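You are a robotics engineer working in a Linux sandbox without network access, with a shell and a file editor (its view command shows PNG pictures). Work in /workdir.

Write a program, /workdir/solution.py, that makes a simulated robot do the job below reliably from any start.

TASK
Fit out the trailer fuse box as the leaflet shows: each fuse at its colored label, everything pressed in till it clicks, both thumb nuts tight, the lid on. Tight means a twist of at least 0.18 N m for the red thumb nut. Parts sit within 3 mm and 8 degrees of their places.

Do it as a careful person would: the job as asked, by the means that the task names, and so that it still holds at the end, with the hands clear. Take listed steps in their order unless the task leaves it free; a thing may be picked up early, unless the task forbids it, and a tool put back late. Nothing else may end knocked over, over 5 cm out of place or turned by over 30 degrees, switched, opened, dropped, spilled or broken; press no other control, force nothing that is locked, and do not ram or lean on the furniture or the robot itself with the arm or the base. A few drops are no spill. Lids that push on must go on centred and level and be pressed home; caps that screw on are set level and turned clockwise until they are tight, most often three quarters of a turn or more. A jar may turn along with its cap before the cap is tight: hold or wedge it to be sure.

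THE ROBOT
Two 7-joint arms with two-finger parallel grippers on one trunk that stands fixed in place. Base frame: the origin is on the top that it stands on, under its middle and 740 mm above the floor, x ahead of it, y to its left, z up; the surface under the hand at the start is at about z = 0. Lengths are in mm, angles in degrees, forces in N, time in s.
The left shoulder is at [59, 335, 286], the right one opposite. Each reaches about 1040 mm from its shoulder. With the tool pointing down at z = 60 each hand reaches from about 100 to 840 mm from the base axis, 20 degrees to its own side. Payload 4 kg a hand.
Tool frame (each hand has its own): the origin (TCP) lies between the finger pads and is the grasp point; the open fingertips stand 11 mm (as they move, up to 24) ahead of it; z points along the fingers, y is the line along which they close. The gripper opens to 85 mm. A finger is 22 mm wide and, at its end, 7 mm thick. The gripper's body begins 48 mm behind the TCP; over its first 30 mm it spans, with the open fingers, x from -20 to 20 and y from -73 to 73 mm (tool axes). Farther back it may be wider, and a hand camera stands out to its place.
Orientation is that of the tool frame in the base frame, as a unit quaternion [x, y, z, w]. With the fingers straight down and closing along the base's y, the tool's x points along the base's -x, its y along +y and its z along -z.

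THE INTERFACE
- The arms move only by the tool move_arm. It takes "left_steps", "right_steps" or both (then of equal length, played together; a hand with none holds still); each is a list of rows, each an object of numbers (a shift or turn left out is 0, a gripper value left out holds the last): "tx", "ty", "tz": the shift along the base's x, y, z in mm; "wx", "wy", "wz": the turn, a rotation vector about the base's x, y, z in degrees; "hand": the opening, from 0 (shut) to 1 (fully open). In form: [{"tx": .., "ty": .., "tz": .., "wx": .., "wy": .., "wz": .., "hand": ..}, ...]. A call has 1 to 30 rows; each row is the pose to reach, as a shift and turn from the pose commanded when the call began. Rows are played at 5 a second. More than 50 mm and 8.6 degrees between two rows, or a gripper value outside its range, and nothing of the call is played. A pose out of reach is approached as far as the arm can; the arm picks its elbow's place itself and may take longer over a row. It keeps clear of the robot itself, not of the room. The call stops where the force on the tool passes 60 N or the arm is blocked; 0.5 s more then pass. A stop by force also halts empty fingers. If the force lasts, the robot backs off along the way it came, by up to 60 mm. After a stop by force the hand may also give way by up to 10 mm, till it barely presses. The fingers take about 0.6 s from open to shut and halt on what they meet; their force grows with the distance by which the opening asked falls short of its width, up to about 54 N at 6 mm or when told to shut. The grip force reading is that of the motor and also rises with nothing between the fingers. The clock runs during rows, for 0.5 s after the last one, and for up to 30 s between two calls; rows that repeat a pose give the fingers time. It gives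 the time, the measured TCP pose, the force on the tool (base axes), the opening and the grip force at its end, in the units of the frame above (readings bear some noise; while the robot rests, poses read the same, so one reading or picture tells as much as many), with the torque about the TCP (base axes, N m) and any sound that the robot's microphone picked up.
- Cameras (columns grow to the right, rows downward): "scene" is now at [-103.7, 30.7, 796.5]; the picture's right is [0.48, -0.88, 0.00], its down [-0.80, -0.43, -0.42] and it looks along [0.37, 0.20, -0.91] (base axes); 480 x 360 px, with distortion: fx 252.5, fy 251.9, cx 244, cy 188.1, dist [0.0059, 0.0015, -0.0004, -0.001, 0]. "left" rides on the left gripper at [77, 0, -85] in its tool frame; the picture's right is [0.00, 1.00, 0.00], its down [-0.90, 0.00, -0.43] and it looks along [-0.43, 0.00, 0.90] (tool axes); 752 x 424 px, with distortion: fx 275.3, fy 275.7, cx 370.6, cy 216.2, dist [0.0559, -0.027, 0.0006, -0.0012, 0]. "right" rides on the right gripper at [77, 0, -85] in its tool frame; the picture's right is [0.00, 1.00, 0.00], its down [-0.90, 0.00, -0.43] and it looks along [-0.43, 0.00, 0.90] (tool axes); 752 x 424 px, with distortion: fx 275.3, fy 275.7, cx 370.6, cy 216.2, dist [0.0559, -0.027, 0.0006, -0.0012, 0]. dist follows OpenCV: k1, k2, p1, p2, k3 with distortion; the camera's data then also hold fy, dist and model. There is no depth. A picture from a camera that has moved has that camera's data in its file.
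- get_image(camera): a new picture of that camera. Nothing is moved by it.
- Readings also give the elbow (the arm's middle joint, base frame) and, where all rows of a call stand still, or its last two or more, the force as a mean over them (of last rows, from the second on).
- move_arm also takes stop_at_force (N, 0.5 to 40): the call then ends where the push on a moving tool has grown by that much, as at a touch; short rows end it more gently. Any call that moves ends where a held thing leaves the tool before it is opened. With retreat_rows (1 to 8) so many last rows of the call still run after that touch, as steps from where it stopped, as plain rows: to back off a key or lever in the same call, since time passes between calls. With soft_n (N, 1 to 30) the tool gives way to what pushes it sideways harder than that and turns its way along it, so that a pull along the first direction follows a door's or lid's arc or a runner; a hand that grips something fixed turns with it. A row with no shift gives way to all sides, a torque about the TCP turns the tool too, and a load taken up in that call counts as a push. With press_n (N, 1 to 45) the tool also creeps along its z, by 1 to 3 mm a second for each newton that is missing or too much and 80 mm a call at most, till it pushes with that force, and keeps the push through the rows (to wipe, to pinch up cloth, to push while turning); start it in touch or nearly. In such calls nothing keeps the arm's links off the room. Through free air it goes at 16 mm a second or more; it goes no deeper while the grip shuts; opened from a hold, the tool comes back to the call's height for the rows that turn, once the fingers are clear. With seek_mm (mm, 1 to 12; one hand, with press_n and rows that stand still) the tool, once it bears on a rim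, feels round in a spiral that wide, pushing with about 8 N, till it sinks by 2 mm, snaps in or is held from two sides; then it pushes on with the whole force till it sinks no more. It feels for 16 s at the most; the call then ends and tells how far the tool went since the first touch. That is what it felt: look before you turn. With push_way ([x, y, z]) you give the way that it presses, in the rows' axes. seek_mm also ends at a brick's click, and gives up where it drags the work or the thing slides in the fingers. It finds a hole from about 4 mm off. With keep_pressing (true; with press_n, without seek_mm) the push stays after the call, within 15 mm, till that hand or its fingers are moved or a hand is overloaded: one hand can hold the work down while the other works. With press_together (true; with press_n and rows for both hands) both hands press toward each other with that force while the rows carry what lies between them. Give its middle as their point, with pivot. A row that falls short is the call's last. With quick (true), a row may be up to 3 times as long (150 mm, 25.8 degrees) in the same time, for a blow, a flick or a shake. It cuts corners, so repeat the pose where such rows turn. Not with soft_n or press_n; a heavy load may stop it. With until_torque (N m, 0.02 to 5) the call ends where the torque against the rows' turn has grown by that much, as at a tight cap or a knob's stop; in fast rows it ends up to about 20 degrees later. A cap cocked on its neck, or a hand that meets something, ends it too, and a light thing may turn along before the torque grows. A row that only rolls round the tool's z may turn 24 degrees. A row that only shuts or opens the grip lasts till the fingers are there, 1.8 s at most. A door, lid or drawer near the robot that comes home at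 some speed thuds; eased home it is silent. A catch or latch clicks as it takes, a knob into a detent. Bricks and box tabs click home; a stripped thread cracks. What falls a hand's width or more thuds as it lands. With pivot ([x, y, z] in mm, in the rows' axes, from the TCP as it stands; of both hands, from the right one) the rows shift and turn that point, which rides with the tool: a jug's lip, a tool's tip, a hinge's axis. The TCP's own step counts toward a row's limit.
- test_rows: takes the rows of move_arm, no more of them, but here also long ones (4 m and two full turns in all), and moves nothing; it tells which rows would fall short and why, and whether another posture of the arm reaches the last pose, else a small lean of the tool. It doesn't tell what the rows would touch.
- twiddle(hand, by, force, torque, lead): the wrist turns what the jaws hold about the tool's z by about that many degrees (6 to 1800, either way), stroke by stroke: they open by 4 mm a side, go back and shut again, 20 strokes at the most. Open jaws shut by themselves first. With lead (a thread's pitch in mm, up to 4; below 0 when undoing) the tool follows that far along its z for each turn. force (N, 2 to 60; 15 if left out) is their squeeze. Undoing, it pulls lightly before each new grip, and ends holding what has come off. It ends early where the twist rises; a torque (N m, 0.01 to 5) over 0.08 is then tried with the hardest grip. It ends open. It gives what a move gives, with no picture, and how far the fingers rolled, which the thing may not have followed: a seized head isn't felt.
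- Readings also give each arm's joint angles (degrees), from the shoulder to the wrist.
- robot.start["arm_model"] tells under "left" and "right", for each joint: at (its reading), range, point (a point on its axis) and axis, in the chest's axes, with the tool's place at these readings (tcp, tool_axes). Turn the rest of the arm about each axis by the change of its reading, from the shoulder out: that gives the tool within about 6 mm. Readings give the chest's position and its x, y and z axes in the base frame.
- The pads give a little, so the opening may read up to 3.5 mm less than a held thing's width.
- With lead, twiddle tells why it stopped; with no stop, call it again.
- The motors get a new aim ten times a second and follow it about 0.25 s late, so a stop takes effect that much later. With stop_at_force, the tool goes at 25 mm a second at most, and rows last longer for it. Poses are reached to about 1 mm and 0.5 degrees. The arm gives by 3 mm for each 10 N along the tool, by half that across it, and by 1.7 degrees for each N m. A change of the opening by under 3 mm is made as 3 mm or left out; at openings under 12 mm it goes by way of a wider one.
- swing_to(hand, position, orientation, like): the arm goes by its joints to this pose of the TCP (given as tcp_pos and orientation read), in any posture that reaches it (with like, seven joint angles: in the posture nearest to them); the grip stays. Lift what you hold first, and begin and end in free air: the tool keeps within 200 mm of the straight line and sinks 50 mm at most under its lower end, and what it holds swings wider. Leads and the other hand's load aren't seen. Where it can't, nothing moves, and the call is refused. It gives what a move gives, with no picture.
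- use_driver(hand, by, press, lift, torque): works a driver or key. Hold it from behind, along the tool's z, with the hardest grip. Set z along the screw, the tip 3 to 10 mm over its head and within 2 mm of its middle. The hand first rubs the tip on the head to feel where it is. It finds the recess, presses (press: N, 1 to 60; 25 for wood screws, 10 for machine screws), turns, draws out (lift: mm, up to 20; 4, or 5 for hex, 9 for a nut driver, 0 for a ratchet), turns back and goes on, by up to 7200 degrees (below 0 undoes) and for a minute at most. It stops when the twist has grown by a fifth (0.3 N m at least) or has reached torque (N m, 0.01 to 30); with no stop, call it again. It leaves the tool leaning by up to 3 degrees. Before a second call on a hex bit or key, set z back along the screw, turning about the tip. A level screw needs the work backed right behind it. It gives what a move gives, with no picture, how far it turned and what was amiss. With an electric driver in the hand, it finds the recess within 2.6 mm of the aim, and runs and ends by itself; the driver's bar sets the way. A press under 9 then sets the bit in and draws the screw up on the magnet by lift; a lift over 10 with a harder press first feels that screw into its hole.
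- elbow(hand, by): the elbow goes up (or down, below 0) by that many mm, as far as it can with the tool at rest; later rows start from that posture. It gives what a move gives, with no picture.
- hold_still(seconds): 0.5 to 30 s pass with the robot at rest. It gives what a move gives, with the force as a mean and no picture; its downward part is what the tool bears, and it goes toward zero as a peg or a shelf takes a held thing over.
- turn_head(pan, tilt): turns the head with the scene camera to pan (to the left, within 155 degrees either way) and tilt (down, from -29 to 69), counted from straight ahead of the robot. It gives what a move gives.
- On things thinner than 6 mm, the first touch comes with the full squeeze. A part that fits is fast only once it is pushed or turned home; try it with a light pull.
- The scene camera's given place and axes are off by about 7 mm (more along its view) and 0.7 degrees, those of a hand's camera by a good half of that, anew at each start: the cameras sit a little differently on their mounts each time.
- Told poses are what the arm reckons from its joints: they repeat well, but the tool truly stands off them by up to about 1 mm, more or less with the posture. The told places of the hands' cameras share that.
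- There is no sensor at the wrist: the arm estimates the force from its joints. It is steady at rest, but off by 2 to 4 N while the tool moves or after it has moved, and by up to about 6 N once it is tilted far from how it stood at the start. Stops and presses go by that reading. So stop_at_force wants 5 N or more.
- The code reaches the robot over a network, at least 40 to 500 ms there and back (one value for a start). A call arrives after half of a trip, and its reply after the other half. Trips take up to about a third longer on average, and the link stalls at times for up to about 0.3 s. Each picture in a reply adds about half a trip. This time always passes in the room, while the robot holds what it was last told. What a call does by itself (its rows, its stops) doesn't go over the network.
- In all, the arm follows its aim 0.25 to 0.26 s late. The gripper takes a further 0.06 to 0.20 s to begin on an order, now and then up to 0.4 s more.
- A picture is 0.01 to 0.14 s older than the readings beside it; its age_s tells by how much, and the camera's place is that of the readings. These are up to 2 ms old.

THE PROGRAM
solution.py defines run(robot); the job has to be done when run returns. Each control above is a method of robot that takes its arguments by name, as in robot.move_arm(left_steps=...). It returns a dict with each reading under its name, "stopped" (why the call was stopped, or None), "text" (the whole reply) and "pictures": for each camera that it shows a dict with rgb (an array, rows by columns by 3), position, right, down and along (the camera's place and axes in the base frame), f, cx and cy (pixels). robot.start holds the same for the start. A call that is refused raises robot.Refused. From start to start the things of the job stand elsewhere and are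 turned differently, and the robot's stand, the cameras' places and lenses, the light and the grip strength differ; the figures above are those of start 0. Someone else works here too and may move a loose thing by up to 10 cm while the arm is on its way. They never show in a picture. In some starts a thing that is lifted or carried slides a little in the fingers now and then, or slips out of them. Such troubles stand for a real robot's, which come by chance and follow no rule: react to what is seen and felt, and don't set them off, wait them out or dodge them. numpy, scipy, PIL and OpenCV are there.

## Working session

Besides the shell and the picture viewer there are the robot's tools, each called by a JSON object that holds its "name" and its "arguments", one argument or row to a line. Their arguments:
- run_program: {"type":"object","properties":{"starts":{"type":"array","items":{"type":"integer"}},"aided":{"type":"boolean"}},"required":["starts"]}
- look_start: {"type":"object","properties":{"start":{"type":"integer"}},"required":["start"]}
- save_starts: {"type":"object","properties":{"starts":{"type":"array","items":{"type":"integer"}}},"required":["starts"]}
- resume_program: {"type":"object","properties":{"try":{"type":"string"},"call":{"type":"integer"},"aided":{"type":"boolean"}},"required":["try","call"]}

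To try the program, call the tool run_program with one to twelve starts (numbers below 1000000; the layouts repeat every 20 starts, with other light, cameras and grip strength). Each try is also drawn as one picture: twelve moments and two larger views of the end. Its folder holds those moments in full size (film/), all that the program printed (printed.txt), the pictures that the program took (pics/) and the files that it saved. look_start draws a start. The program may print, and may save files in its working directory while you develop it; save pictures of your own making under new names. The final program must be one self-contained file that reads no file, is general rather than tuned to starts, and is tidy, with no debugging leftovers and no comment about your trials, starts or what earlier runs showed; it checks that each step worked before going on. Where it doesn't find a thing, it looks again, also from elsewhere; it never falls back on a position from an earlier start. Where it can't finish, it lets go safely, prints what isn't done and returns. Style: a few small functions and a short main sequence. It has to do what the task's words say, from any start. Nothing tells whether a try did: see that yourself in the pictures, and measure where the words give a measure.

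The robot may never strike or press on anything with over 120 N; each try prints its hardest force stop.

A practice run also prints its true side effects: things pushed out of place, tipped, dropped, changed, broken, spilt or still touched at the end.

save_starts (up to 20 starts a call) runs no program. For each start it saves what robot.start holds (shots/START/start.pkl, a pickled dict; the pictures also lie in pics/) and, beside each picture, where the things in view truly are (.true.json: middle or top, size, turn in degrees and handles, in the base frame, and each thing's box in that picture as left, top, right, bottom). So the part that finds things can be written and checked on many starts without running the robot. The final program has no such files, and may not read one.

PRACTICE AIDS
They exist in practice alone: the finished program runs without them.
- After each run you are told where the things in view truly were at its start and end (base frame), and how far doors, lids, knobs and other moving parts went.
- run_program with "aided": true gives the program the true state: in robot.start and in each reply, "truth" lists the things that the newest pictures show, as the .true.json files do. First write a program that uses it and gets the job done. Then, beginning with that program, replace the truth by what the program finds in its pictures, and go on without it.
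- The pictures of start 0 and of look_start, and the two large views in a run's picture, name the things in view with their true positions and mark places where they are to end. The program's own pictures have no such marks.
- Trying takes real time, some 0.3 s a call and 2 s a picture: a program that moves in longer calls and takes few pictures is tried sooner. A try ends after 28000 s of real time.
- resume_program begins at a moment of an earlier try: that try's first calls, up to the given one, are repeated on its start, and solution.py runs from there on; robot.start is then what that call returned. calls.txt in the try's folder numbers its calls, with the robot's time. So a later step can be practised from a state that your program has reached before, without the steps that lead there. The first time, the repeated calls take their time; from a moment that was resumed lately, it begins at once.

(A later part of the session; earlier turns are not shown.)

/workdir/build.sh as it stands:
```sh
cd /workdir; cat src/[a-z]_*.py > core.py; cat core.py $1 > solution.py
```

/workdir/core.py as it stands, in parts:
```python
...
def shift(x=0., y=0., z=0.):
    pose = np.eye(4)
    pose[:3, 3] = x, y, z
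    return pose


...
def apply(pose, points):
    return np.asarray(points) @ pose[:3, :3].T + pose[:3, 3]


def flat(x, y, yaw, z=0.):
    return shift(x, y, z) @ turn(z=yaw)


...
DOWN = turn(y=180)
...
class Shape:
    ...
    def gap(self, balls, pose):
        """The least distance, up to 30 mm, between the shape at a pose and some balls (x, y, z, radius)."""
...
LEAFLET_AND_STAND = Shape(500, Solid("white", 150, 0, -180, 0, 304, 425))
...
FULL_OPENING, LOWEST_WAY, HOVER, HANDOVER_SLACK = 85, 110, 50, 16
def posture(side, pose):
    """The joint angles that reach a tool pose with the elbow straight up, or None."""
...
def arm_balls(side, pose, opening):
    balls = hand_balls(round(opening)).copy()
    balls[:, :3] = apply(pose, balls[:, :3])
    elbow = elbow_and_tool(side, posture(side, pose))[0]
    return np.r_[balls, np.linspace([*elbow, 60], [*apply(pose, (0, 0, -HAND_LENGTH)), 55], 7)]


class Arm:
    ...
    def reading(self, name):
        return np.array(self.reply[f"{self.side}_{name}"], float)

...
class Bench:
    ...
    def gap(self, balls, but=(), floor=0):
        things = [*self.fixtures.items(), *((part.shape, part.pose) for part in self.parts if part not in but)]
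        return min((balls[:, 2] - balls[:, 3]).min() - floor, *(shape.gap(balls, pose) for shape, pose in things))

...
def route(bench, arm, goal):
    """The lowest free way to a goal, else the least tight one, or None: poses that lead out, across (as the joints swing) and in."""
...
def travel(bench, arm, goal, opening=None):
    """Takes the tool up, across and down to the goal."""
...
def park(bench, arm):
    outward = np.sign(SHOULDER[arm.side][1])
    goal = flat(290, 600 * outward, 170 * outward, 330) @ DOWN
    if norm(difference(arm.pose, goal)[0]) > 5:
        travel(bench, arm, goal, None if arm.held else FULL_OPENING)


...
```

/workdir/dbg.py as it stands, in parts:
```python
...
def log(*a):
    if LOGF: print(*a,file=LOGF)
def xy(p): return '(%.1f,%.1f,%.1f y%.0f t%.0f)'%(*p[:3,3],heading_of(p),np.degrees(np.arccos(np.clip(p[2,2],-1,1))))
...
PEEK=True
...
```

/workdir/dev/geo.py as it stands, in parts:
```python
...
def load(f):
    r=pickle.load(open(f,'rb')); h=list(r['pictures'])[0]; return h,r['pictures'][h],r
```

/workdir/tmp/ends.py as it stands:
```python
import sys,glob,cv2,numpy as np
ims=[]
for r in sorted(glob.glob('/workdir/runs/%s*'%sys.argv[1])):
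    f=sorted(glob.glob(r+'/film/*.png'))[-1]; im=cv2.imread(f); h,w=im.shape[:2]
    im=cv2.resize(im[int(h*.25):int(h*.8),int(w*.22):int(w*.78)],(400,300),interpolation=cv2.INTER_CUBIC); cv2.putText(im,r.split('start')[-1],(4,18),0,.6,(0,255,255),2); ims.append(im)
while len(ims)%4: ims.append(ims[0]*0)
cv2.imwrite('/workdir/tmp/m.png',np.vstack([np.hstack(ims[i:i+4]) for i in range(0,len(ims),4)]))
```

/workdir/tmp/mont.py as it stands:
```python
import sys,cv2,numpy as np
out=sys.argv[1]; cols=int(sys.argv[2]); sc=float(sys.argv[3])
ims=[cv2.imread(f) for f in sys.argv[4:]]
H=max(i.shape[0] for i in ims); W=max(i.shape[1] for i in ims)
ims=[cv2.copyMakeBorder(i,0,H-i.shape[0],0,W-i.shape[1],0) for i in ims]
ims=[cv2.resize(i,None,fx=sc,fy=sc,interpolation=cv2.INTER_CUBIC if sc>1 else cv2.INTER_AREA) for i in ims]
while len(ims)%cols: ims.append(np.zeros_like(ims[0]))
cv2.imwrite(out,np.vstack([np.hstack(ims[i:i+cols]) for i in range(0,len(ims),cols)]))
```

{"name": "run_program", "arguments": {
  "starts": [310,311,312,313,314,315,316,357,318,319]
}}

```text
start 310: the program ran to its end; ended at 1863 s after 983 calls; force stops 0; side effects: none; picture: runs/055_start310/film.png
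truly, at the start (base frame, mm): main fuse middle [316.0, -89.0, 29.0], turned 0.0 degrees; green blade fuse middle [369.0, -195.0, 27.0], turned -90.0 degrees; yellow blade fuse middle [470.0, -170.0, 19.0], turned 90.0 degrees; circuit breaker middle [413.0, -241.0, 32.0], turned -90.0 degrees; orange blade fuse middle [369.0, -57.0, 27.0], turned -90.0 degrees; blue blade fuse middle [414.0, -103.0, 27.0], turned -90.0 degrees; red blade fuse middle [369.0, -103.0, 27.0], turned -90.0 degrees; orange blade fuse middle [414.0, -57.0, 27.0], turned -90.0 degrees; yellow blade fuse middle [369.0, -149.0, 27.0], turned -90.0 degrees; green blade fuse middle [414.0, -195.0, 27.0], turned -90.0 degrees; circuit breaker middle [368.0, -241.0, 32.0], turned -90.0 degrees; plug-in relay middle [252.0, 20.0, 16.0], turned -90.0 degrees; turn signal flasher middle [166.0, -70.0, 14.0], turned -151.0 degrees; plug-in relay middle [385.0, 67.0, 18.0], turned 0.0 degrees; plug-in relay middle [176.0, -148.0, 14.0], turned -111.0 degrees; red thumb nut middle [316.0, -179.0, 32.0], turned -90.0 degrees
truly, at the end (base frame, mm): main fuse middle [300.0, 71.0, 36.0], turned -90.0 degrees; green blade fuse middle [294.0, 300.0, 40.0], turned -90.0 degrees; yellow blade fuse middle [253.0, 220.0, 40.0], turned 90.0 degrees; circuit breaker middle [253.0, 140.0, 45.0], turned -90.0 degrees; orange blade fuse middle [294.0, 180.0, 40.0], turned -90.0 degrees; blue blade fuse middle [294.0, 140.0, 40.0], turned -90.0 degrees; red blade fuse middle [253.0, 300.0, 40.0], turned -90.0 degrees; orange blade fuse middle [253.0, 260.0, 40.0], turned -90.0 degrees; yellow blade fuse middle [294.0, 260.0, 40.0], turned -90.0 degrees; green blade fuse middle [253.0, 180.0, 40.0], turned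 -90.0 degrees; circuit breaker middle [294.0, 220.0, 45.0], turned -90.0 degrees; plug-in relay middle [346.0, 298.0, 43.0], turned -90.0 degrees; turn signal flasher middle [346.0, 246.0, 45.0], turned -91.0 degrees; plug-in relay middle [346.0, 194.0, 43.0], turned -90.0 degrees; plug-in relay middle [346.0, 142.0, 43.0], turned -90.0 degrees; red thumb nut middle [331.0, 70.0, 41.0], turned -119.0 degrees
The fuse box is fitted out.

start 311: the program ran to its end; ended at 2133 s after 1008 calls; force stops 0; side effects: none; picture: runs/055_start311/film.png
truly, at the start (base frame, mm): main fuse middle [307.0, -10.0, 29.0], turned 0.0 degrees; green blade fuse middle [360.0, -116.0, 27.0], turned -90.0 degrees; yellow blade fuse middle [605.0, 2.0, 5.0], turned 42.0 degrees; circuit breaker middle [405.0, -162.0, 32.0], turned -90.0 degrees; orange blade fuse middle [360.0, 22.0, 27.0], turned -90.0 degrees; blue blade fuse middle [405.0, -24.0, 27.0], turned -90.0 degrees; red blade fuse middle [360.0, -24.0, 27.0], turned -90.0 degrees; orange blade fuse middle [396.0, 91.0, 9.0], turned 89.0 degrees; yellow blade fuse middle [360.0, -70.0, 27.0], turned -90.0 degrees; green blade fuse middle [405.0, -116.0, 27.0], turned -90.0 degrees; circuit breaker middle [360.0, -162.0, 32.0], turned -90.0 degrees; plug-in relay middle [290.0, 145.0, 19.0], turned 90.0 degrees; turn signal flasher middle [339.0, -239.0, 14.0], turned 173.0 degrees; plug-in relay middle [452.0, 213.0, 14.0], turned -156.0 degrees; plug-in relay middle [462.0, -219.0, 14.0], turned -51.0 degrees; red thumb nut middle [307.0, -100.0, 32.0], turned -90.0 degrees
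truly, at the end (base frame, mm): main fuse middle [350.0, 121.0, 36.0], turned 90.0 degrees; green blade fuse middle [344.0, 350.0, 40.0], turned -90.0 degrees; yellow blade fuse middle [303.0, 270.0, 40.0], turned 90.0 degrees; circuit breaker middle [303.0, 190.0, 45.0], turned -90.0 degrees; orange blade fuse middle [344.0, 230.0, 40.0], turned -90.0 degrees; blue blade fuse middle [344.0, 191.0, 40.0], turned -90.0 degrees; red blade fuse middle [303.0, 350.0, 40.0], turned 90.0 degrees; orange blade fuse middle [303.0, 310.0, 40.0], turned 90.0 degrees; yellow blade fuse middle [344.0, 310.0, 40.0], turned -90.0 degrees; green blade fuse middle [303.0, 230.0, 40.0], turned -90.0 degrees; circuit breaker middle [344.0, 270.0, 45.0], turned -90.0 degrees; plug-in relay middle [396.0, 244.0, 43.0], turned -90.0 degrees; turn signal flasher middle [396.0, 296.0, 45.0], turned -89.0 degrees; plug-in relay middle [396.0, 348.0, 43.0], turned -90.0 degrees; plug-in relay middle [395.0, 192.0, 43.0], turned -90.0 degrees; red thumb nut middle [381.0, 120.0, 41.0], turned -112.0 degrees
The fuse box is fitted out.

start 312: the program ran to its end; ended at 1912 s after 926 calls; force stops 0; side effects: none; picture: runs/055_start312/film.png
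truly, at the start (base frame, mm): main fuse middle [278.0, -372.0, 29.0], turned 12.0 degrees; green blade fuse middle [351.0, -465.0, 27.0], turned -78.0 degrees; yellow blade fuse middle [386.0, -411.0, 27.0], turned -78.0 degrees; circuit breaker middle [405.0, -501.0, 32.0], turned -78.0 degrees; orange blade fuse middle [323.0, -330.0, 27.0], turned -78.0 degrees; blue blade fuse middle [377.0, -366.0, 27.0], turned -78.0 degrees; red blade fuse middle [333.0, -375.0, 27.0], turned -78.0 degrees; orange blade fuse middle [460.0, -236.0, 5.0], turned -58.0 degrees; yellow blade fuse middle [342.0, -420.0, 27.0], turned -78.0 degrees; green blade fuse middle [395.0, -456.0, 27.0], turned -78.0 degrees; circuit breaker middle [361.0, -510.0, 32.0], turned -78.0 degrees; plug-in relay middle [334.0, -214.0, 18.0], turned -93.0 degrees; turn signal flasher middle [353.0, -577.0, 14.0], turned -86.0 degrees; plug-in relay middle [257.0, -530.0, 14.0], turned -2.0 degrees; plug-in relay middle [494.0, -110.0, 14.0], turned -102.0 degrees; red thumb nut middle [296.0, -460.0, 32.0], turned -78.0 degrees
truly, at the end (base frame, mm): main fuse middle [349.0, -179.0, 36.0], turned 90.0 degrees; green blade fuse middle [344.0, 50.0, 40.0], turned 90.0 degrees; yellow blade fuse middle [303.0, -30.0, 40.0], turned 90.0 degrees; circuit breaker middle [303.0, -110.0, 45.0], turned 90.0 degrees; orange blade fuse middle [344.0, -70.0, 40.0], turned -90.0 degrees; blue blade fuse middle [344.0, -110.0, 40.0], turned -90.0 degrees; red blade fuse middle [303.0, 50.0, 40.0], turned 90.0 degrees; orange blade fuse middle [303.0, 10.0, 40.0], turned 90.0 degrees; yellow blade fuse middle [344.0, 11.0, 40.0], turned 90.0 degrees; green blade fuse middle [303.0, -69.0, 40.0],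 turned 90.0 degrees; circuit breaker middle [344.0, -30.0, 45.0], turned 90.0 degrees; plug-in relay middle [396.0, -56.0, 43.0], turned -90.0 degrees; turn signal flasher middle [396.0, -4.0, 45.0], turned -90.0 degrees; plug-in relay middle [396.0, -108.0, 43.0], turned -90.0 degrees; plug-in relay middle [396.0, 48.0, 43.0], turned -90.0 degrees; red thumb nut middle [381.0, -180.0, 41.0], turned -17.0 degrees
lid: it isn't where it should be
The fuse box is fitted out.

start 313: the program ran to its end; ended at 3045 s after 1919 calls; force stops 0; side effects: none; picture: runs/055_start313/film.png
truly, at the start (base frame, mm): main fuse middle [240.0, -443.0, 29.0], turned -9.0 degrees; green blade fuse middle [277.0, -556.0, 27.0], turned -99.0 degrees; yellow blade fuse middle [328.0, -518.0, 27.0], turned -99.0 degrees; circuit breaker middle [314.0, -609.0, 32.0], turned -99.0 degrees; orange blade fuse middle [298.0, -420.0, 27.0], turned -99.0 degrees; blue blade fuse middle [465.0, -471.0, 5.0], turned -95.0 degrees; red blade fuse middle [291.0, -465.0, 27.0], turned -99.0 degrees; orange blade fuse middle [486.0, -202.0, 5.0], turned -95.0 degrees; yellow blade fuse middle [284.0, -511.0, 27.0], turned -99.0 degrees; green blade fuse middle [526.0, -576.0, 5.0], turned 174.0 degrees; circuit breaker middle [270.0, -602.0, 32.0], turned -99.0 degrees; plug-in relay middle [484.0, -258.0, 14.0], turned -166.0 degrees; turn signal flasher middle [538.0, -481.0, 14.0], turned -164.0 degrees; plug-in relay middle [364.0, -336.0, 14.0], turned 114.0 degrees; red thumb nut middle [227.0, -532.0, 32.0], turned -99.0 degrees; red thumb nut middle [218.0, -592.0, 32.0], turned -99.0 degrees
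truly, at the end (base frame, mm): main fuse middle [350.0, -279.0, 36.0], turned 90.0 degrees; green blade fuse middle [344.0, -49.0, 40.0], turned 90.0 degrees; yellow blade fuse middle [303.0, -129.0, 40.0], turned 90.0 degrees; circuit breaker middle [303.0, -210.0, 45.0], turned 90.0 degrees; orange blade fuse middle [344.0, -170.0, 40.0], turned -90.0 degrees; blue blade fuse middle [344.0, -210.0, 40.0], turned -90.0 degrees; red blade fuse middle [303.0, -50.0, 40.0], turned 90.0 degrees; orange blade fuse middle [303.0, -90.0, 40.0], turned 90.0 degrees; yellow blade fuse middle [344.0, -90.0, 40.0], turned 90.0 degrees; green blade fuse middle [303.0, -170.0, 40.0], turned 90.0 degrees; circuit breaker middle [344.0, -130.0, 45.0], turned 91.0 degrees; plug-in relay middle [396.0, -52.0, 43.0], turned -90.0 degrees; turn signal flasher middle [396.0, -104.0, 45.0], turned -90.0 degrees; plug-in relay middle [396.0, -208.0, 43.0], turned -90.0 degrees; plug-in relay middle [396.0, -156.0, 43.0], turned -90.0 degrees; red thumb nut middle [381.0, -280.0, 41.0], turned -67.0 degrees
relay at (47, 78): it doesn't click
relay at (47, 78): it doesn't click
relay at (47, -26): it doesn't click
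The fuse box is fitted out.

start 314: the program ran to its end; ended at 2050 s after 1011 calls; force stops 0; side effects: none; picture: runs/055_start314/film.png
truly, at the start (base frame, mm): main fuse middle [307.0, -10.0, 29.0], turned 0.0 degrees; green blade fuse middle [360.0, -116.0, 27.0], turned -90.0 degrees; yellow blade fuse middle [405.0, -70.0, 27.0], turned -90.0 degrees; circuit breaker middle [405.0, -162.0, 32.0], turned -90.0 degrees; orange blade fuse middle [305.0, 82.0, 8.0], turned 43.0 degrees; blue blade fuse middle [405.0, -24.0, 27.0], turned -90.0 degrees; red blade fuse middle [360.0, -24.0, 27.0], turned -90.0 degrees; orange blade fuse middle [558.0, -4.0, 5.0], turned -105.0 degrees; yellow blade fuse middle [360.0, -70.0, 27.0], turned -90.0 degrees; green blade fuse middle [405.0, -116.0, 27.0], turned -90.0 degrees; circuit breaker middle [360.0, -162.0, 32.0], turned -90.0 degrees; plug-in relay middle [246.0, -47.0, 14.0], turned -25.0 degrees; turn signal flasher middle [227.0, -156.0, 14.0], turned 11.0 degrees; plug-in relay middle [466.0, 138.0, 14.0], turned -142.0 degrees; plug-in relay middle [316.0, -233.0, 14.0], turned -73.0 degrees; red thumb nut middle [307.0, -100.0, 32.0], turned -90.0 degrees
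truly, at the end (base frame, mm): main fuse middle [349.0, 121.0, 36.0], turned -90.0 degrees; green blade fuse middle [344.0, 350.0, 40.0], turned -90.0 degrees; yellow blade fuse middle [303.0, 270.0, 40.0], turned -90.0 degrees; circuit breaker middle [303.0, 190.0, 45.0], turned -90.0 degrees; orange blade fuse middle [344.0, 230.0, 40.0], turned 90.0 degrees; blue blade fuse middle [344.0, 190.0, 40.0], turned -90.0 degrees; red blade fuse middle [303.0, 350.0, 40.0], turned -90.0 degrees; orange blade fuse middle [303.0, 310.0, 40.0], turned 90.0 degrees; yellow blade fuse middle [344.0, 310.0, 40.0], turned 90.0 degrees; green blade fuse middle [303.0, 230.0, 40.0], turned -90.0 degrees; circuit breaker middle [344.0, 270.0, 45.0], turned -90.0 degrees; plug-in relay middle [396.0, 192.0, 44.0], turned -90.0 degrees; turn signal flasher middle [396.0, 296.0, 45.0], turned -90.0 degrees; plug-in relay middle [396.0, 349.0, 44.0], turned -90.0 degrees; plug-in relay middle [396.0, 245.0, 44.0], turned -90.0 degrees; red thumb nut middle [381.0, 120.0, 41.0], turned -121.0 degrees
main fuse: the fingers didn't get hold of it
The fuse box is fitted out.

start 315: the program ran to its end; ended at 2236 s after 1024 calls; force stops 0; side effects: none; picture: runs/055_start315/film.png
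truly, at the start (base frame, mm): main fuse middle [260.0, -20.0, 29.0], turned -4.0 degrees; green blade fuse middle [306.0, -129.0, 27.0], turned -94.0 degrees; yellow blade fuse middle [354.0, -86.0, 27.0], turned -94.0 degrees; circuit breaker middle [348.0, -178.0, 32.0], turned -94.0 degrees; orange blade fuse middle [331.0, 144.0, 16.0], turned 61.0 degrees; blue blade fuse middle [415.0, -13.0, 19.0], turned -94.0 degrees; red blade fuse middle [312.0, -37.0, 27.0], turned -94.0 degrees; orange blade fuse middle [414.0, 87.0, 9.0], turned -139.0 degrees; yellow blade fuse middle [309.0, -83.0, 27.0], turned -94.0 degrees; green blade fuse middle [351.0, -132.0, 27.0], turned -94.0 degrees; circuit breaker middle [303.0, -175.0, 32.0], turned -94.0 degrees; plug-in relay middle [502.0, 138.0, 14.0], turned 3.0 degrees; turn signal flasher middle [423.0, 127.0, 18.0], turned 116.0 degrees; plug-in relay middle [464.0, -70.0, 14.0], turned 66.0 degrees; plug-in relay middle [388.0, -253.0, 14.0], turned 73.0 degrees; red thumb nut middle [254.0, -110.0, 32.0], turned -94.0 degrees
truly, at the end (base frame, mm): main fuse middle [349.0, 119.0, 36.0], turned 90.0 degrees; green blade fuse middle [344.0, 350.0, 41.0], turned -90.0 degrees; blue blade fuse middle [344.0, 190.0, 40.0], turned -90.0 degrees; orange blade fuse middle [344.0, 230.0, 40.0], turned 90.0 degrees; yellow blade fuse middle [344.0, 310.0, 40.0], turned -90.0 degrees; circuit breaker middle [344.0, 270.0, 45.0], turned -90.0 degrees; plug-in relay middle [396.0, 348.0, 43.0], turned -90.0 degrees; turn signal flasher middle [396.0, 296.0, 45.0], turned -90.0 degrees; plug-in relay middle [396.0, 192.0, 43.0], turned -90.0 degrees; plug-in relay middle [396.0, 244.0, 43.0], turned -90.0 degrees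; red thumb nut middle [381.0, 120.0, 41.0], turned -113.0 degrees; red thumb nut middle [319.0, 120.0, 41.0], turned -117.0 degrees; fuse box lid middle [350.0, 270.0, 53.0], turned 90.0 degrees
lid: stopped in row 2 (left hand): the held thing left the tool; the commanded pose is now the measured one
The fuse box is fitted out.

start 316: the program ran to its end; ended at 2173 s after 1050 calls; force stops 0; side effects: none; picture: runs/055_start316/film.png
truly, at the start (base frame, mm): main fuse middle [307.0, -10.0, 29.0], turned 0.0 degrees; green blade fuse middle [360.0, -116.0, 27.0], turned -90.0 degrees; yellow blade fuse middle [597.0, -59.0, 5.0], turned 60.0 degrees; circuit breaker middle [405.0, -162.0, 32.0], turned -90.0 degrees; orange blade fuse middle [360.0, 22.0, 27.0], turned -90.0 degrees; blue blade fuse middle [405.0, -24.0, 27.0], turned -90.0 degrees; red blade fuse middle [360.0, -24.0, 27.0], turned -90.0 degrees; orange blade fuse middle [413.0, 89.0, 9.0], turned -144.0 degrees; yellow blade fuse middle [360.0, -70.0, 27.0], turned -90.0 degrees; green blade fuse middle [405.0, -116.0, 27.0], turned -90.0 degrees; circuit breaker middle [360.0, -162.0, 32.0], turned -90.0 degrees; plug-in relay middle [542.0, -204.0, 14.0], turned -39.0 degrees; turn signal flasher middle [221.0, -178.0, 14.0], turned -163.0 degrees; plug-in relay middle [461.0, -107.0, 30.0], turned 52.0 degrees; plug-in relay middle [466.0, 155.0, 14.0], turned 61.0 degrees; red thumb nut middle [307.0, -100.0, 32.0], turned -90.0 degrees
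truly, at the end (base frame, mm): main fuse middle [350.0, 120.0, 36.0], turned 89.0 degrees; yellow blade fuse middle [303.0, 270.0, 40.0], turned 90.0 degrees; circuit breaker middle [303.0, 190.0, 45.0], turned -90.0 degrees; orange blade fuse middle [344.0, 230.0, 40.0], turned -90.0 degrees; blue blade fuse middle [344.0, 190.0, 40.0], turned -90.0 degrees; red blade fuse middle [303.0, 350.0, 40.0], turned -90.0 degrees; orange blade fuse middle [303.0, 310.0, 40.0], turned 90.0 degrees; plug-in relay middle [396.0, 244.0, 43.0], turned -90.0 degrees; turn signal flasher middle [396.0, 296.0, 45.0], turned -90.0 degrees; plug-in relay middle [396.0, 192.0, 43.0], turned -90.0 degrees; plug-in relay middle [396.0, 348.0, 43.0], turned -90.0 degrees; red thumb nut middle [319.0, 120.0, 41.0], turned 168.0 degrees; red thumb nut middle [381.0, 120.0, 41.0], turned -115.0 degrees; fuse box lid middle [350.0, 270.0, 53.0], turned -90.0 degrees
flasher at (47, 26): stopped in row 2 (right hand): the held thing left the tool; the commanded pose is now the measured one
thumb nut at (31, -150): stopped in row 5 (left hand): the held thing left the tool; the commanded pose is now the measured one
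The fuse box is fitted out.

start 357: the program ran to its end; ended at 2326 s after 1059 calls; force stops 0; side effects: none; picture: runs/055_start357/film.png
truly, at the start (base frame, mm): main fuse middle [317.0, -21.0, 29.0], turned 1.0 degrees; green blade fuse middle [371.0, -126.0, 27.0], turned -89.0 degrees; yellow blade fuse middle [472.0, -66.0, 19.0], turned -89.0 degrees; circuit breaker middle [417.0, -171.0, 32.0], turned -89.0 degrees; orange blade fuse middle [370.0, 12.0, 27.0], turned -89.0 degrees; blue blade fuse middle [415.0, -33.0, 27.0], turned -89.0 degrees; red blade fuse middle [370.0, -34.0, 27.0], turned -89.0 degrees; orange blade fuse middle [412.0, 137.0, 9.0], turned -66.0 degrees; yellow blade fuse middle [371.0, -80.0, 27.0], turned -89.0 degrees; green blade fuse middle [416.0, -125.0, 27.0], turned -89.0 degrees; circuit breaker middle [372.0, -172.0, 32.0], turned -89.0 degrees; plug-in relay middle [295.0, 133.0, 18.0], turned 96.0 degrees; turn signal flasher middle [294.0, -244.0, 14.0], turned -68.0 degrees; plug-in relay middle [463.0, 129.0, 14.0], turned -8.0 degrees; plug-in relay middle [366.0, 72.0, 15.0], turned -112.0 degrees; red thumb nut middle [318.0, -111.0, 32.0], turned -89.0 degrees
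truly, at the end (base frame, mm): main fuse middle [351.0, 120.0, 36.0], turned 90.0 degrees; green blade fuse middle [344.0, 350.0, 40.0], turned 90.0 degrees; yellow blade fuse middle [303.0, 270.0, 40.0], turned -90.0 degrees; circuit breaker middle [303.0, 190.0, 45.0], turned -90.0 degrees; orange blade fuse middle [344.0, 230.0, 40.0], turned -90.0 degrees; blue blade fuse middle [344.0, 190.0, 40.0], turned -90.0 degrees; red blade fuse middle [303.0, 350.0, 40.0], turned -90.0 degrees; orange blade fuse middle [303.0, 310.0, 40.0], turned 90.0 degrees; yellow blade fuse middle [344.0, 310.0, 40.0], turned 90.0 degrees; green blade fuse middle [303.0, 230.0, 40.0], turned -90.0 degrees; circuit breaker middle [344.0, 270.0, 45.0], turned -90.0 degrees; plug-in relay middle [396.0, 244.0, 43.0], turned -90.0 degrees; turn signal flasher middle [396.0, 296.0, 45.0], turned -89.0 degrees; plug-in relay middle [396.0, 192.0, 43.0], turned -90.0 degrees; plug-in relay middle [396.0, 348.0, 43.0], turned -90.0 degrees; red thumb nut middle [381.0, 120.0, 41.0], turned -114.0 degrees
flasher at (47, 26): it isn't where it should be
orange at (-47, 40): it isn't where it should be
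The fuse box is fitted out.

start 318: the program ran to its end; ended at 2002 s after 1039 calls; force stops 0; side effects: none; picture: runs/055_start318/film.png
truly, at the start (base frame, mm): main fuse middle [207.0, -10.0, 29.0], turned 0.0 degrees; green blade fuse middle [260.0, -116.0, 27.0], turned -90.0 degrees; yellow blade fuse middle [305.0, -70.0, 27.0], turned -90.0 degrees; circuit breaker middle [305.0, -162.0, 32.0], turned -90.0 degrees; orange blade fuse middle [252.0, 85.0, 9.0], turned -133.0 degrees; blue blade fuse middle [305.0, -24.0, 27.0], turned -90.0 degrees; red blade fuse middle [260.0, -24.0, 27.0], turned -90.0 degrees; orange blade fuse middle [380.0, 117.0, 5.0], turned -101.0 degrees; yellow blade fuse middle [260.0, -70.0, 27.0], turned -90.0 degrees; green blade fuse middle [305.0, -116.0, 27.0], turned -90.0 degrees; circuit breaker middle [260.0, -162.0, 32.0], turned -90.0 degrees; plug-in relay middle [129.0, 175.0, 14.0], turned -8.0 degrees; turn signal flasher middle [429.0, -117.0, 14.0], turned 10.0 degrees; plug-in relay middle [357.0, 242.0, 14.0], turned -128.0 degrees; plug-in relay middle [152.0, -123.0, 14.0], turned -113.0 degrees; red thumb nut middle [207.0, -100.0, 32.0], turned -90.0 degrees
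truly, at the end (base frame, mm): main fuse middle [250.0, 120.0, 36.0], turned -90.0 degrees; green blade fuse middle [244.0, 350.0, 40.0], turned -90.0 degrees; yellow blade fuse middle [203.0, 270.0, 40.0], turned -90.0 degrees; circuit breaker middle [203.0, 190.0, 45.0], turned -90.0 degrees; orange blade fuse middle [244.0, 230.0, 40.0], turned 90.0 degrees; blue blade fuse middle [244.0, 190.0, 40.0], turned -90.0 degrees; red blade fuse middle [203.0, 350.0, 40.0], turned -90.0 degrees; orange blade fuse middle [203.0, 310.0, 40.0], turned 90.0 degrees; yellow blade fuse middle [244.0, 310.0, 40.0], turned -90.0 degrees; green blade fuse middle [203.0, 230.0, 40.0], turned -90.0 degrees; circuit breaker middle [244.0, 270.0, 45.0], turned -90.0 degrees; plug-in relay middle [296.0, 348.0, 43.0], turned -90.0 degrees; turn signal flasher middle [296.0, 296.0, 45.0], turned -90.0 degrees; plug-in relay middle [296.0, 244.0, 43.0], turned -90.0 degrees; plug-in relay middle [295.0, 192.0, 43.0], turned -90.0 degrees; red thumb nut middle [281.0, 120.0, 41.0], turned -118.0 degrees
The fuse box is fitted out.

start 319: the program ran to its end; ended at 2221 s after 1331 calls; force stops 0; side effects: none; picture: runs/055_start319/film.png
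truly, at the start (base frame, mm): main fuse middle [139.0, -12.0, 29.0], turned -45.0 degrees; green blade fuse middle [102.0, -124.0, 27.0], turned -135.0 degrees; yellow blade fuse middle [166.0, -124.0, 27.0], turned -135.0 degrees; circuit breaker middle [101.0, -189.0, 32.0], turned -135.0 degrees; orange blade fuse middle [255.0, -10.0, 7.0], turned 69.0 degrees; blue blade fuse middle [199.0, -91.0, 27.0], turned -135.0 degrees; red blade fuse middle [167.0, -59.0, 27.0], turned -135.0 degrees; orange blade fuse middle [397.0, 3.0, 5.0], turned -33.0 degrees; yellow blade fuse middle [134.0, -92.0, 27.0], turned -135.0 degrees; green blade fuse middle [246.0, -231.0, 5.0], turned 121.0 degrees; circuit breaker middle [69.0, -157.0, 32.0], turned -135.0 degrees; plug-in relay middle [-8.0, -175.0, 14.0], turned 32.0 degrees; turn signal flasher middle [37.0, -217.0, 14.0], turned -102.0 degrees; plug-in relay middle [193.0, 145.0, 14.0], turned -43.0 degrees; plug-in relay middle [95.0, 53.0, 14.0], turned 58.0 degrees; red thumb nut middle [76.0, -76.0, 32.0], turned -135.0 degrees
truly, at the end (base frame, mm): main fuse middle [127.0, 180.0, 7.0], turned 90.0 degrees; green blade fuse middle [420.0, 217.0, 40.0], turned 45.0 degrees; yellow blade fuse middle [335.0, 189.0, 41.0], turned -135.0 degrees; circuit breaker middle [278.0, 132.0, 45.0], turned -135.0 degrees; orange blade fuse middle [363.0, 217.0, 40.0], turned -135.0 degrees; blue blade fuse middle [307.0, 103.0, 40.0], turned -135.0 degrees; red blade fuse middle [391.0, 245.0, 40.0], turned -135.0 degrees; orange blade fuse middle [335.0, 132.0, 40.0], turned 45.0 degrees; green blade fuse middle [306.0, 161.0, 40.0], turned 45.0 degrees; circuit breaker middle [363.0, 160.0, 45.0], turned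 -135.0 degrees; plug-in relay middle [456.0, 179.0, 43.0], turned -135.0 degrees; turn signal flasher middle [418.0, 142.0, 45.0], turned -135.0 degrees; plug-in relay middle [381.0, 105.0, 43.0], turned -135.0 degrees; plug-in relay middle [345.0, 68.0, 43.0], turned -135.0 degrees; red thumb nut middle [74.0, -76.0, 32.0], turned -136.0 degrees; red thumb nut middle [32.0, -118.0, 32.0], turned -136.0 degrees
main fuse: it doesn't go in
main fuse: it doesn't go in
main fuse: it doesn't go in
main fuse: it doesn't go in
main fuse: it doesn't go in
main fuse: it doesn't go in
main fuse: it doesn't go in
main fuse: it doesn't go in
Not done: main fuse; thumb nut at (31, -150); thumb nut at (-31, -150); lid
```

```bash
cd /workdir && cmp solution.py old/solution_055.py && python tmp/ends.py 055 && cp tmp/m.png tmp/ends055.png; ls runs/055_start319/pics | grep png | sort -n | tr '\n' ' ' | cut -c1-2200
```

```text
000_left.png 000_right.png 000_scene.png 004_left.png 008_left.png 012_left.png 016_left.png 023_right.png 027_right.png 031_right.png 035_right.png 042_left.png 046_left.png 050_left.png 057_right.png 061_right.png 065_right.png 069_right.png 073_right.png 078_right.png 081_right.png 086_right.png 089_right.png 095_left.png 114_right.png 117_right.png 121_right.png 123_right.png 135_left.png 136_right.png 173_left.png 191_right.png 195_right.png 198_right.png 201_right.png 212_left.png 213_right.png 225_left.png 255_right.png 259_right.png 262_right.png 265_right.png 276_left.png 277_right.png 318_right.png 321_right.png 324_right.png 328_right.png 342_right.png 347_right.png 350_right.png 353_right.png 363_left.png 364_right.png 400_left.png 432_left.png 464_left.png 490_left.png 493_left.png 497_left.png 500_left.png 510_left.png 511_right.png 550_right.png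 589_right.png 629_right.png 632_right.png 635_right.png 641_left.png 658_right.png 661_right.png 664_right.png 667_right.png 678_left.png 679_right.png 717_left.png 747_left.png 750_left.png 754_left.png 757_left.png 768_left.png 769_right.png 812_left.png 836_left.png 951_right.png 954_right.png 957_right.png 961_right.png 1090_right.png 1093_right.png 1097_right.png 1100_right.png 1243_right.png 1246_right.png 1250_right.png 1252_right.png 
```

View /workdir/runs/055_start319/film.png

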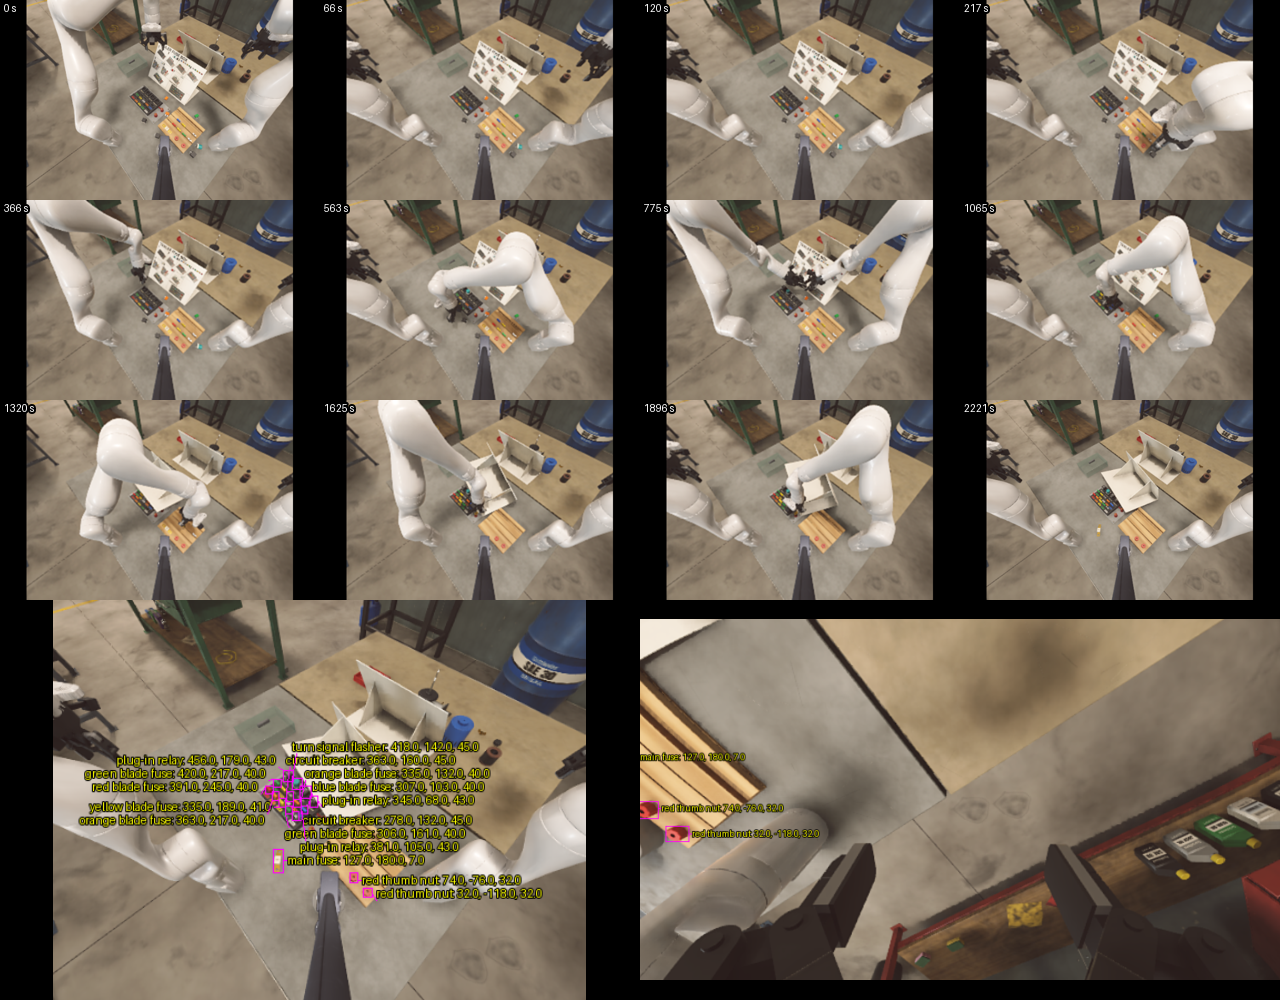

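```bash
cd /workdir && P=runs/055_start319/pics && python tmp/mont.py tmp/m.png 4 .5 $P/550_right.png $P/589_right.png $P/629_right.png $P/632_right.png $P/635_right.png $P/641_left.png $P/658_right.png $P/661_right.png $P/664_right.png $P/667_right.png $P/678_left.png $P/679_right.png $P/717_left.png $P/747_left.png $P/750_left.png $P/768_left.png; grep -n get_image runs/055_start319/calls.txt | awk '{print NR, $1,$2}' | sed -n '50,85p' | tr '\n' ';'; ls runs/055_start319/film; cat $P/629_right.json | head -40 | tr -d ' \n' | cut -c1-600
```

```text
50 320:320 768.2;51 321:321 768.5;52 355:355 816.9;53 386:386 864.0;54 417:417 911.2;55 443:443 946.2;56 446:446 954.7;57 449:449 961.8;58 452:452 968.4;59 462:462 986.6;60 463:463 986.9;61 501:501 1041.2;62 539:539 1087.5;63 578:578 1139.7;64 581:581 1147.3;65 584:584 1155.2;66 590:590 1176.1;67 606:606 1211.5;68 609:609 1217.6;69 612:612 1228.4;70 615:615 1234.1;71 625:625 1259.3;72 626:626 1259.6;73 664:664 1318.5;74 693:693 1357.6;75 696:696 1366.3;76 700:700 1374.4;77 703:703 1388.2;78 713:713 1411.1;79 714:714 1411.3;80 756:756 1484.5;81 780:780 1515.5;82 893:893 1658.8;83 896:896 1667.6;84 899:899 1672.5;85 903:903 1684.9;00_0s.png
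01_66s.png
02_120s.png
03_217s.png
04_366s.png
05_563s.png
06_775s.png
07_1065s.png
08_1320s.png
09_1625s.png
10_1896s.png
11_2221s.png
{"position":[350.5,-88.5,196.4],"right":[-0.6394,-0.7689,-0.0031],"down":[-0.6945,0.5756,0.4317],"along":[-0.3302,0.2781,-0.902],"f":275.3,"cx":370.6,"cy":216.2,"fy":275.7,"dist":[0.0559,-0.027,0.0006,-0.0012,0],"model":"radial","age_s":0.024}
```

View /workdir/tmp/m.png

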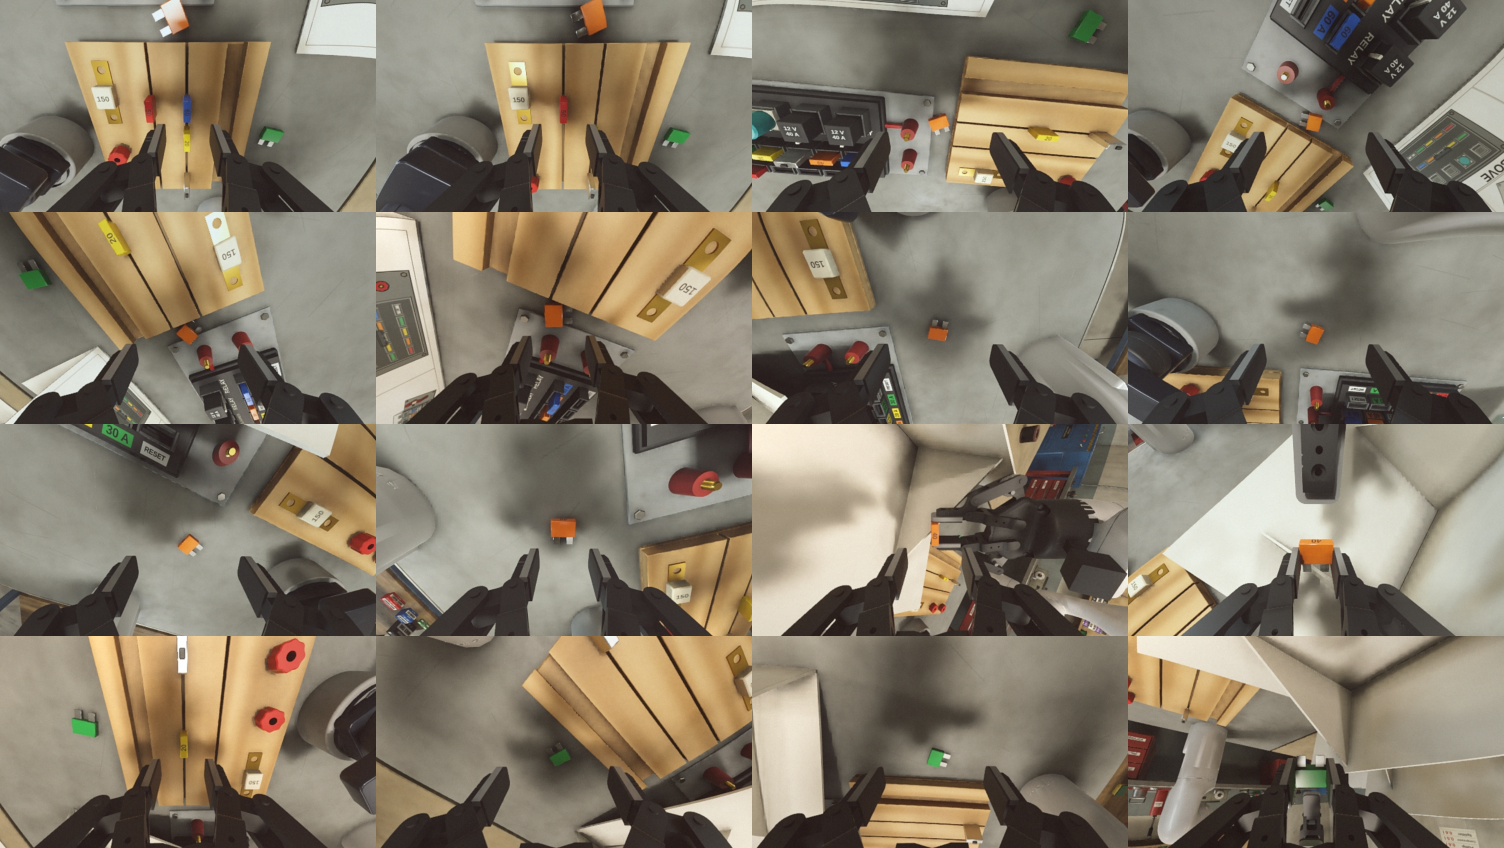

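```bash
cd /workdir && sed -n '584,626p' runs/055_start319/calls.txt | tr '\n' ';'; echo; ls runs/055_start319; for n in 635_right 641_left 658_right 661_right 664_right 667_right; do echo $n $(tr -d ' \n' < runs/055_start319/pics/$n.json | cut -c1-150); done; ls -d runs/*_start*19 runs/*_start39 runs/*_start79 2>/dev/null; python - <<'E'
import json,glob
f=sorted(glob.glob('/workdir/shots/19/pics/*scene*.true.json'))
print(f)
if f:
    t=json.load(open(f[0])); t=t if isinstance(t,list) else t.get('things',t)
    print([x['name'] for x in t])
E
```

```text
584 1155.2 s get_image;585 1161.6 s move_arm;586 1167.2 s swing_to;587 1168.8 s move_arm;588 1174.9 s swing_to;589 1176.0 s move_arm;590 1176.1 s get_image;591 1177.3 s move_arm;592 1180.2 s move_arm;593 1181.6 s move_arm;594 1182.7 s move_arm;595 1184.6 s move_arm;596 1187.6 s swing_to;597 1188.9 s move_arm;598 1191.5 s move_arm;599 1192.8 s move_arm;600 1193.8 s move_arm;601 1195.3 s move_arm;602 1201.1 s swing_to;603 1202.5 s move_arm;604 1209.7 s swing_to;605 1211.3 s move_arm;606 1211.5 s get_image;607 1216.5 s swing_to;608 1217.4 s move_arm;609 1217.6 s get_image;610 1226.5 s swing_to;611 1228.2 s move_arm;612 1228.4 s get_image;613 1232.9 s swing_to;614 1234.0 s move_arm;615 1234.1 s get_image;616 1235.3 s move_arm;617 1238.2 s move_arm;618 1239.7 s move_arm;619 1240.7 s move_arm;620 1242.2 s move_arm;621 1253.0 s swing_to;622 1253.8 s move_arm;623 1258.1 s swing_to;624 1259.2 s move_arm;625 1259.3 s get_image;626 1259.6 s get_image;
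calls.txt
film
film.png
pics
printed.txt
solution.py
635_right {"position":[150.8,-52.4,196.3],"right":[-0.3407,0.9402,-0.0033],"down":[0.8476,0.3087,0.4318],"along":[0.4069,0.1443,-0.902],"f":275.3,"cx":370.6,"cy
641_left {"position":[213.1,-90.3,146.7],"right":[-0.9254,0.3746,-0.0573],"down":[0.282,0.7816,0.5565],"along":[0.2532,0.4988,-0.8289],"f":275.3,"cx":370.6,"cy
658_right {"position":[45.9,77.6,195.8],"right":[-0.643,0.7658,-0.0024],"down":[0.6901,0.5807,0.432],"along":[0.3322,0.2762,-0.9019],"f":275.3,"cx":370.6,"cy":2
661_right {"position":[45.4,227.8,196.3],"right":[0.6399,0.7685,-0.0014],"down":[0.6928,-0.576,0.4338],"along":[0.3326,-0.2786,-0.901],"f":275.3,"cx":370.6,"cy"
664_right {"position":[244.9,113.2,196.5],"right":[-0.3399,-0.9404,-0.0033],"down":[-0.8496,0.3055,0.4301],"along":[-0.4034,0.149,-0.9028],"f":275.3,"cx":370.6,
667_right {"position":[196.7,184.3,157.0],"right":[0.4837,-0.8752,0.0019],"down":[-0.7901,-0.4357,0.4312],"along":[-0.3766,-0.21,-0.9023],"f":275.3,"cx":370.6,"
runs/012_start19
runs/021_start19
runs/043_start119
runs/051_start79
runs/052_start219
runs/055_start319
['/workdir/shots/19/pics/000_scene.true.json']
['main fuse', 'green blade fuse', 'yellow blade fuse', 'circuit breaker', 'orange blade fuse', 'blue blade fuse', 'red blade fuse', 'orange blade fuse', 'yellow blade fuse', 'green blade fuse', 'circuit breaker', 'plug-in relay', 'turn signal flasher', 'plug-in relay', 'plug-in relay', 'red thumb nut']
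```

```bash
cd /workdir && P=runs/055_start319 && python tmp/mont.py tmp/m.png 2 1.5 $P/film/07_1065s.png $P/film/11_2221s.png
```

```text
(no output)
```

View /workdir/tmp/m.png

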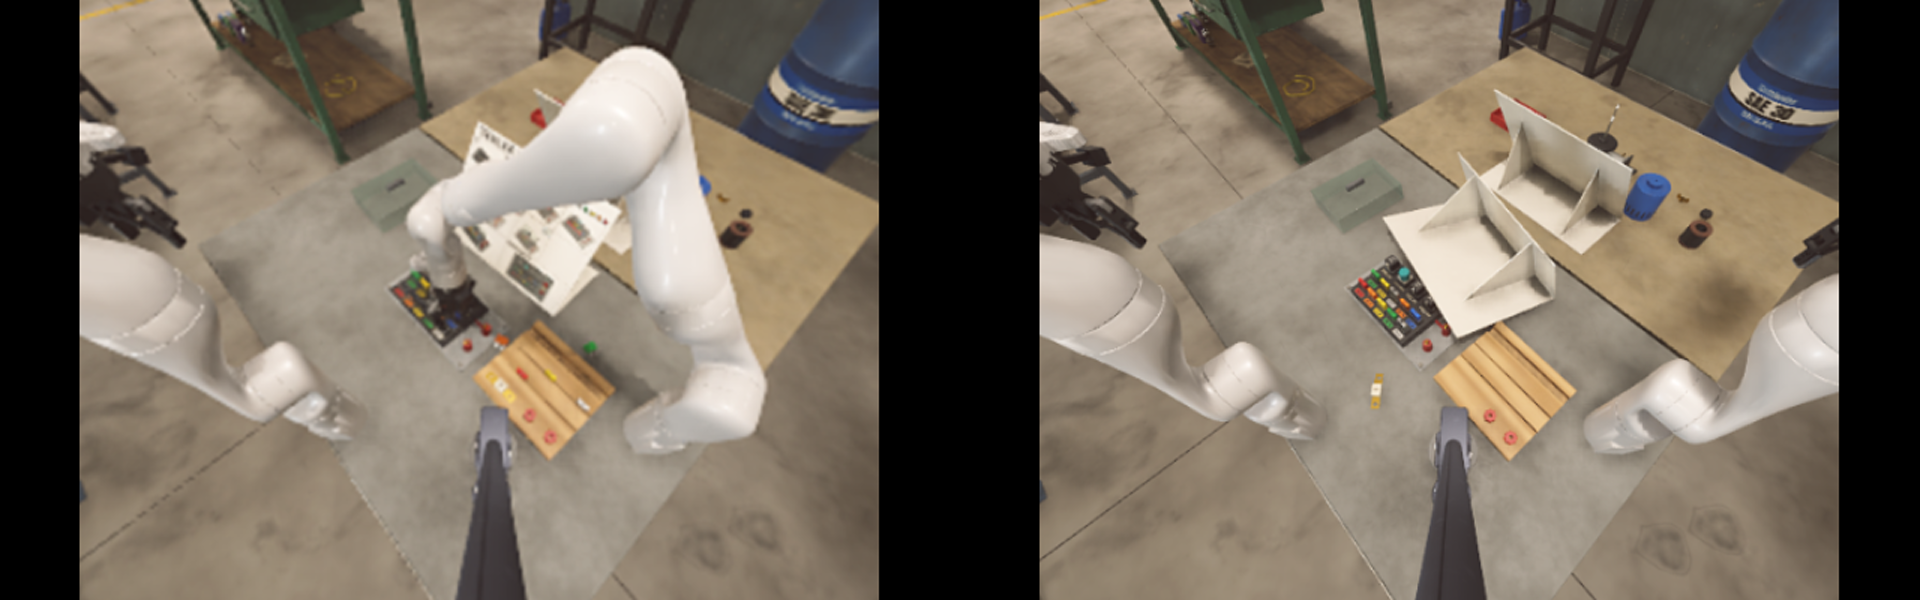

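```bash
cd /workdir && cat > cfg.py <<'E'
TRIES=8; MAXFAIL=2; PEEK=False; ONLY=[0]
def tool_of(n):
    j=json.load(open('/workdir/runs/055_start319/pics/%s.json'%n)); r,a=np.array(j['right']),np.array(j['along'])
    yaw=np.degrees(np.arctan2(r[1],r[0]))-90; R=flat(0,0,round(yaw/20)*20)@DOWN
    return shift(*np.array(j['position'])-apply(R,(77,0,-85)))@R
def scene(bench,name): cv2.imwrite(name+'.png',bench.robot.get_image(camera='scene')['pictures']['scene']['rgb'][...,::-1])
def plug_in(bench,*a):
    log('leaflet',xy(bench.fixtures[LEAFLET_AND_STAND]))
    for a in bench.arms: park(bench,a)
    scene(bench,'s0'); arm=bench.arms[1]
    for i,n in enumerate(('658_right','661_right','664_right')):
        goal=tool_of(n); out,across,back=route(bench,arm,goal)
        log('from',arm.reading('joint angles'),'to',posture('right',across[-1]))
        for p in out+across+back: log('    ',xy(p),'%.0f'%LEAFLET_AND_STAND.gap(arm_balls('right',p,85),bench.fixtures[LEAFLET_AND_STAND]))
        travel(bench,arm,goal,FULL_OPENING); log('at',arm.reading('joint angles')); scene(bench,'s%d'%(i+1))
E
sh build.sh "dbg.py cfg.py"
```

```text
(no output)
```

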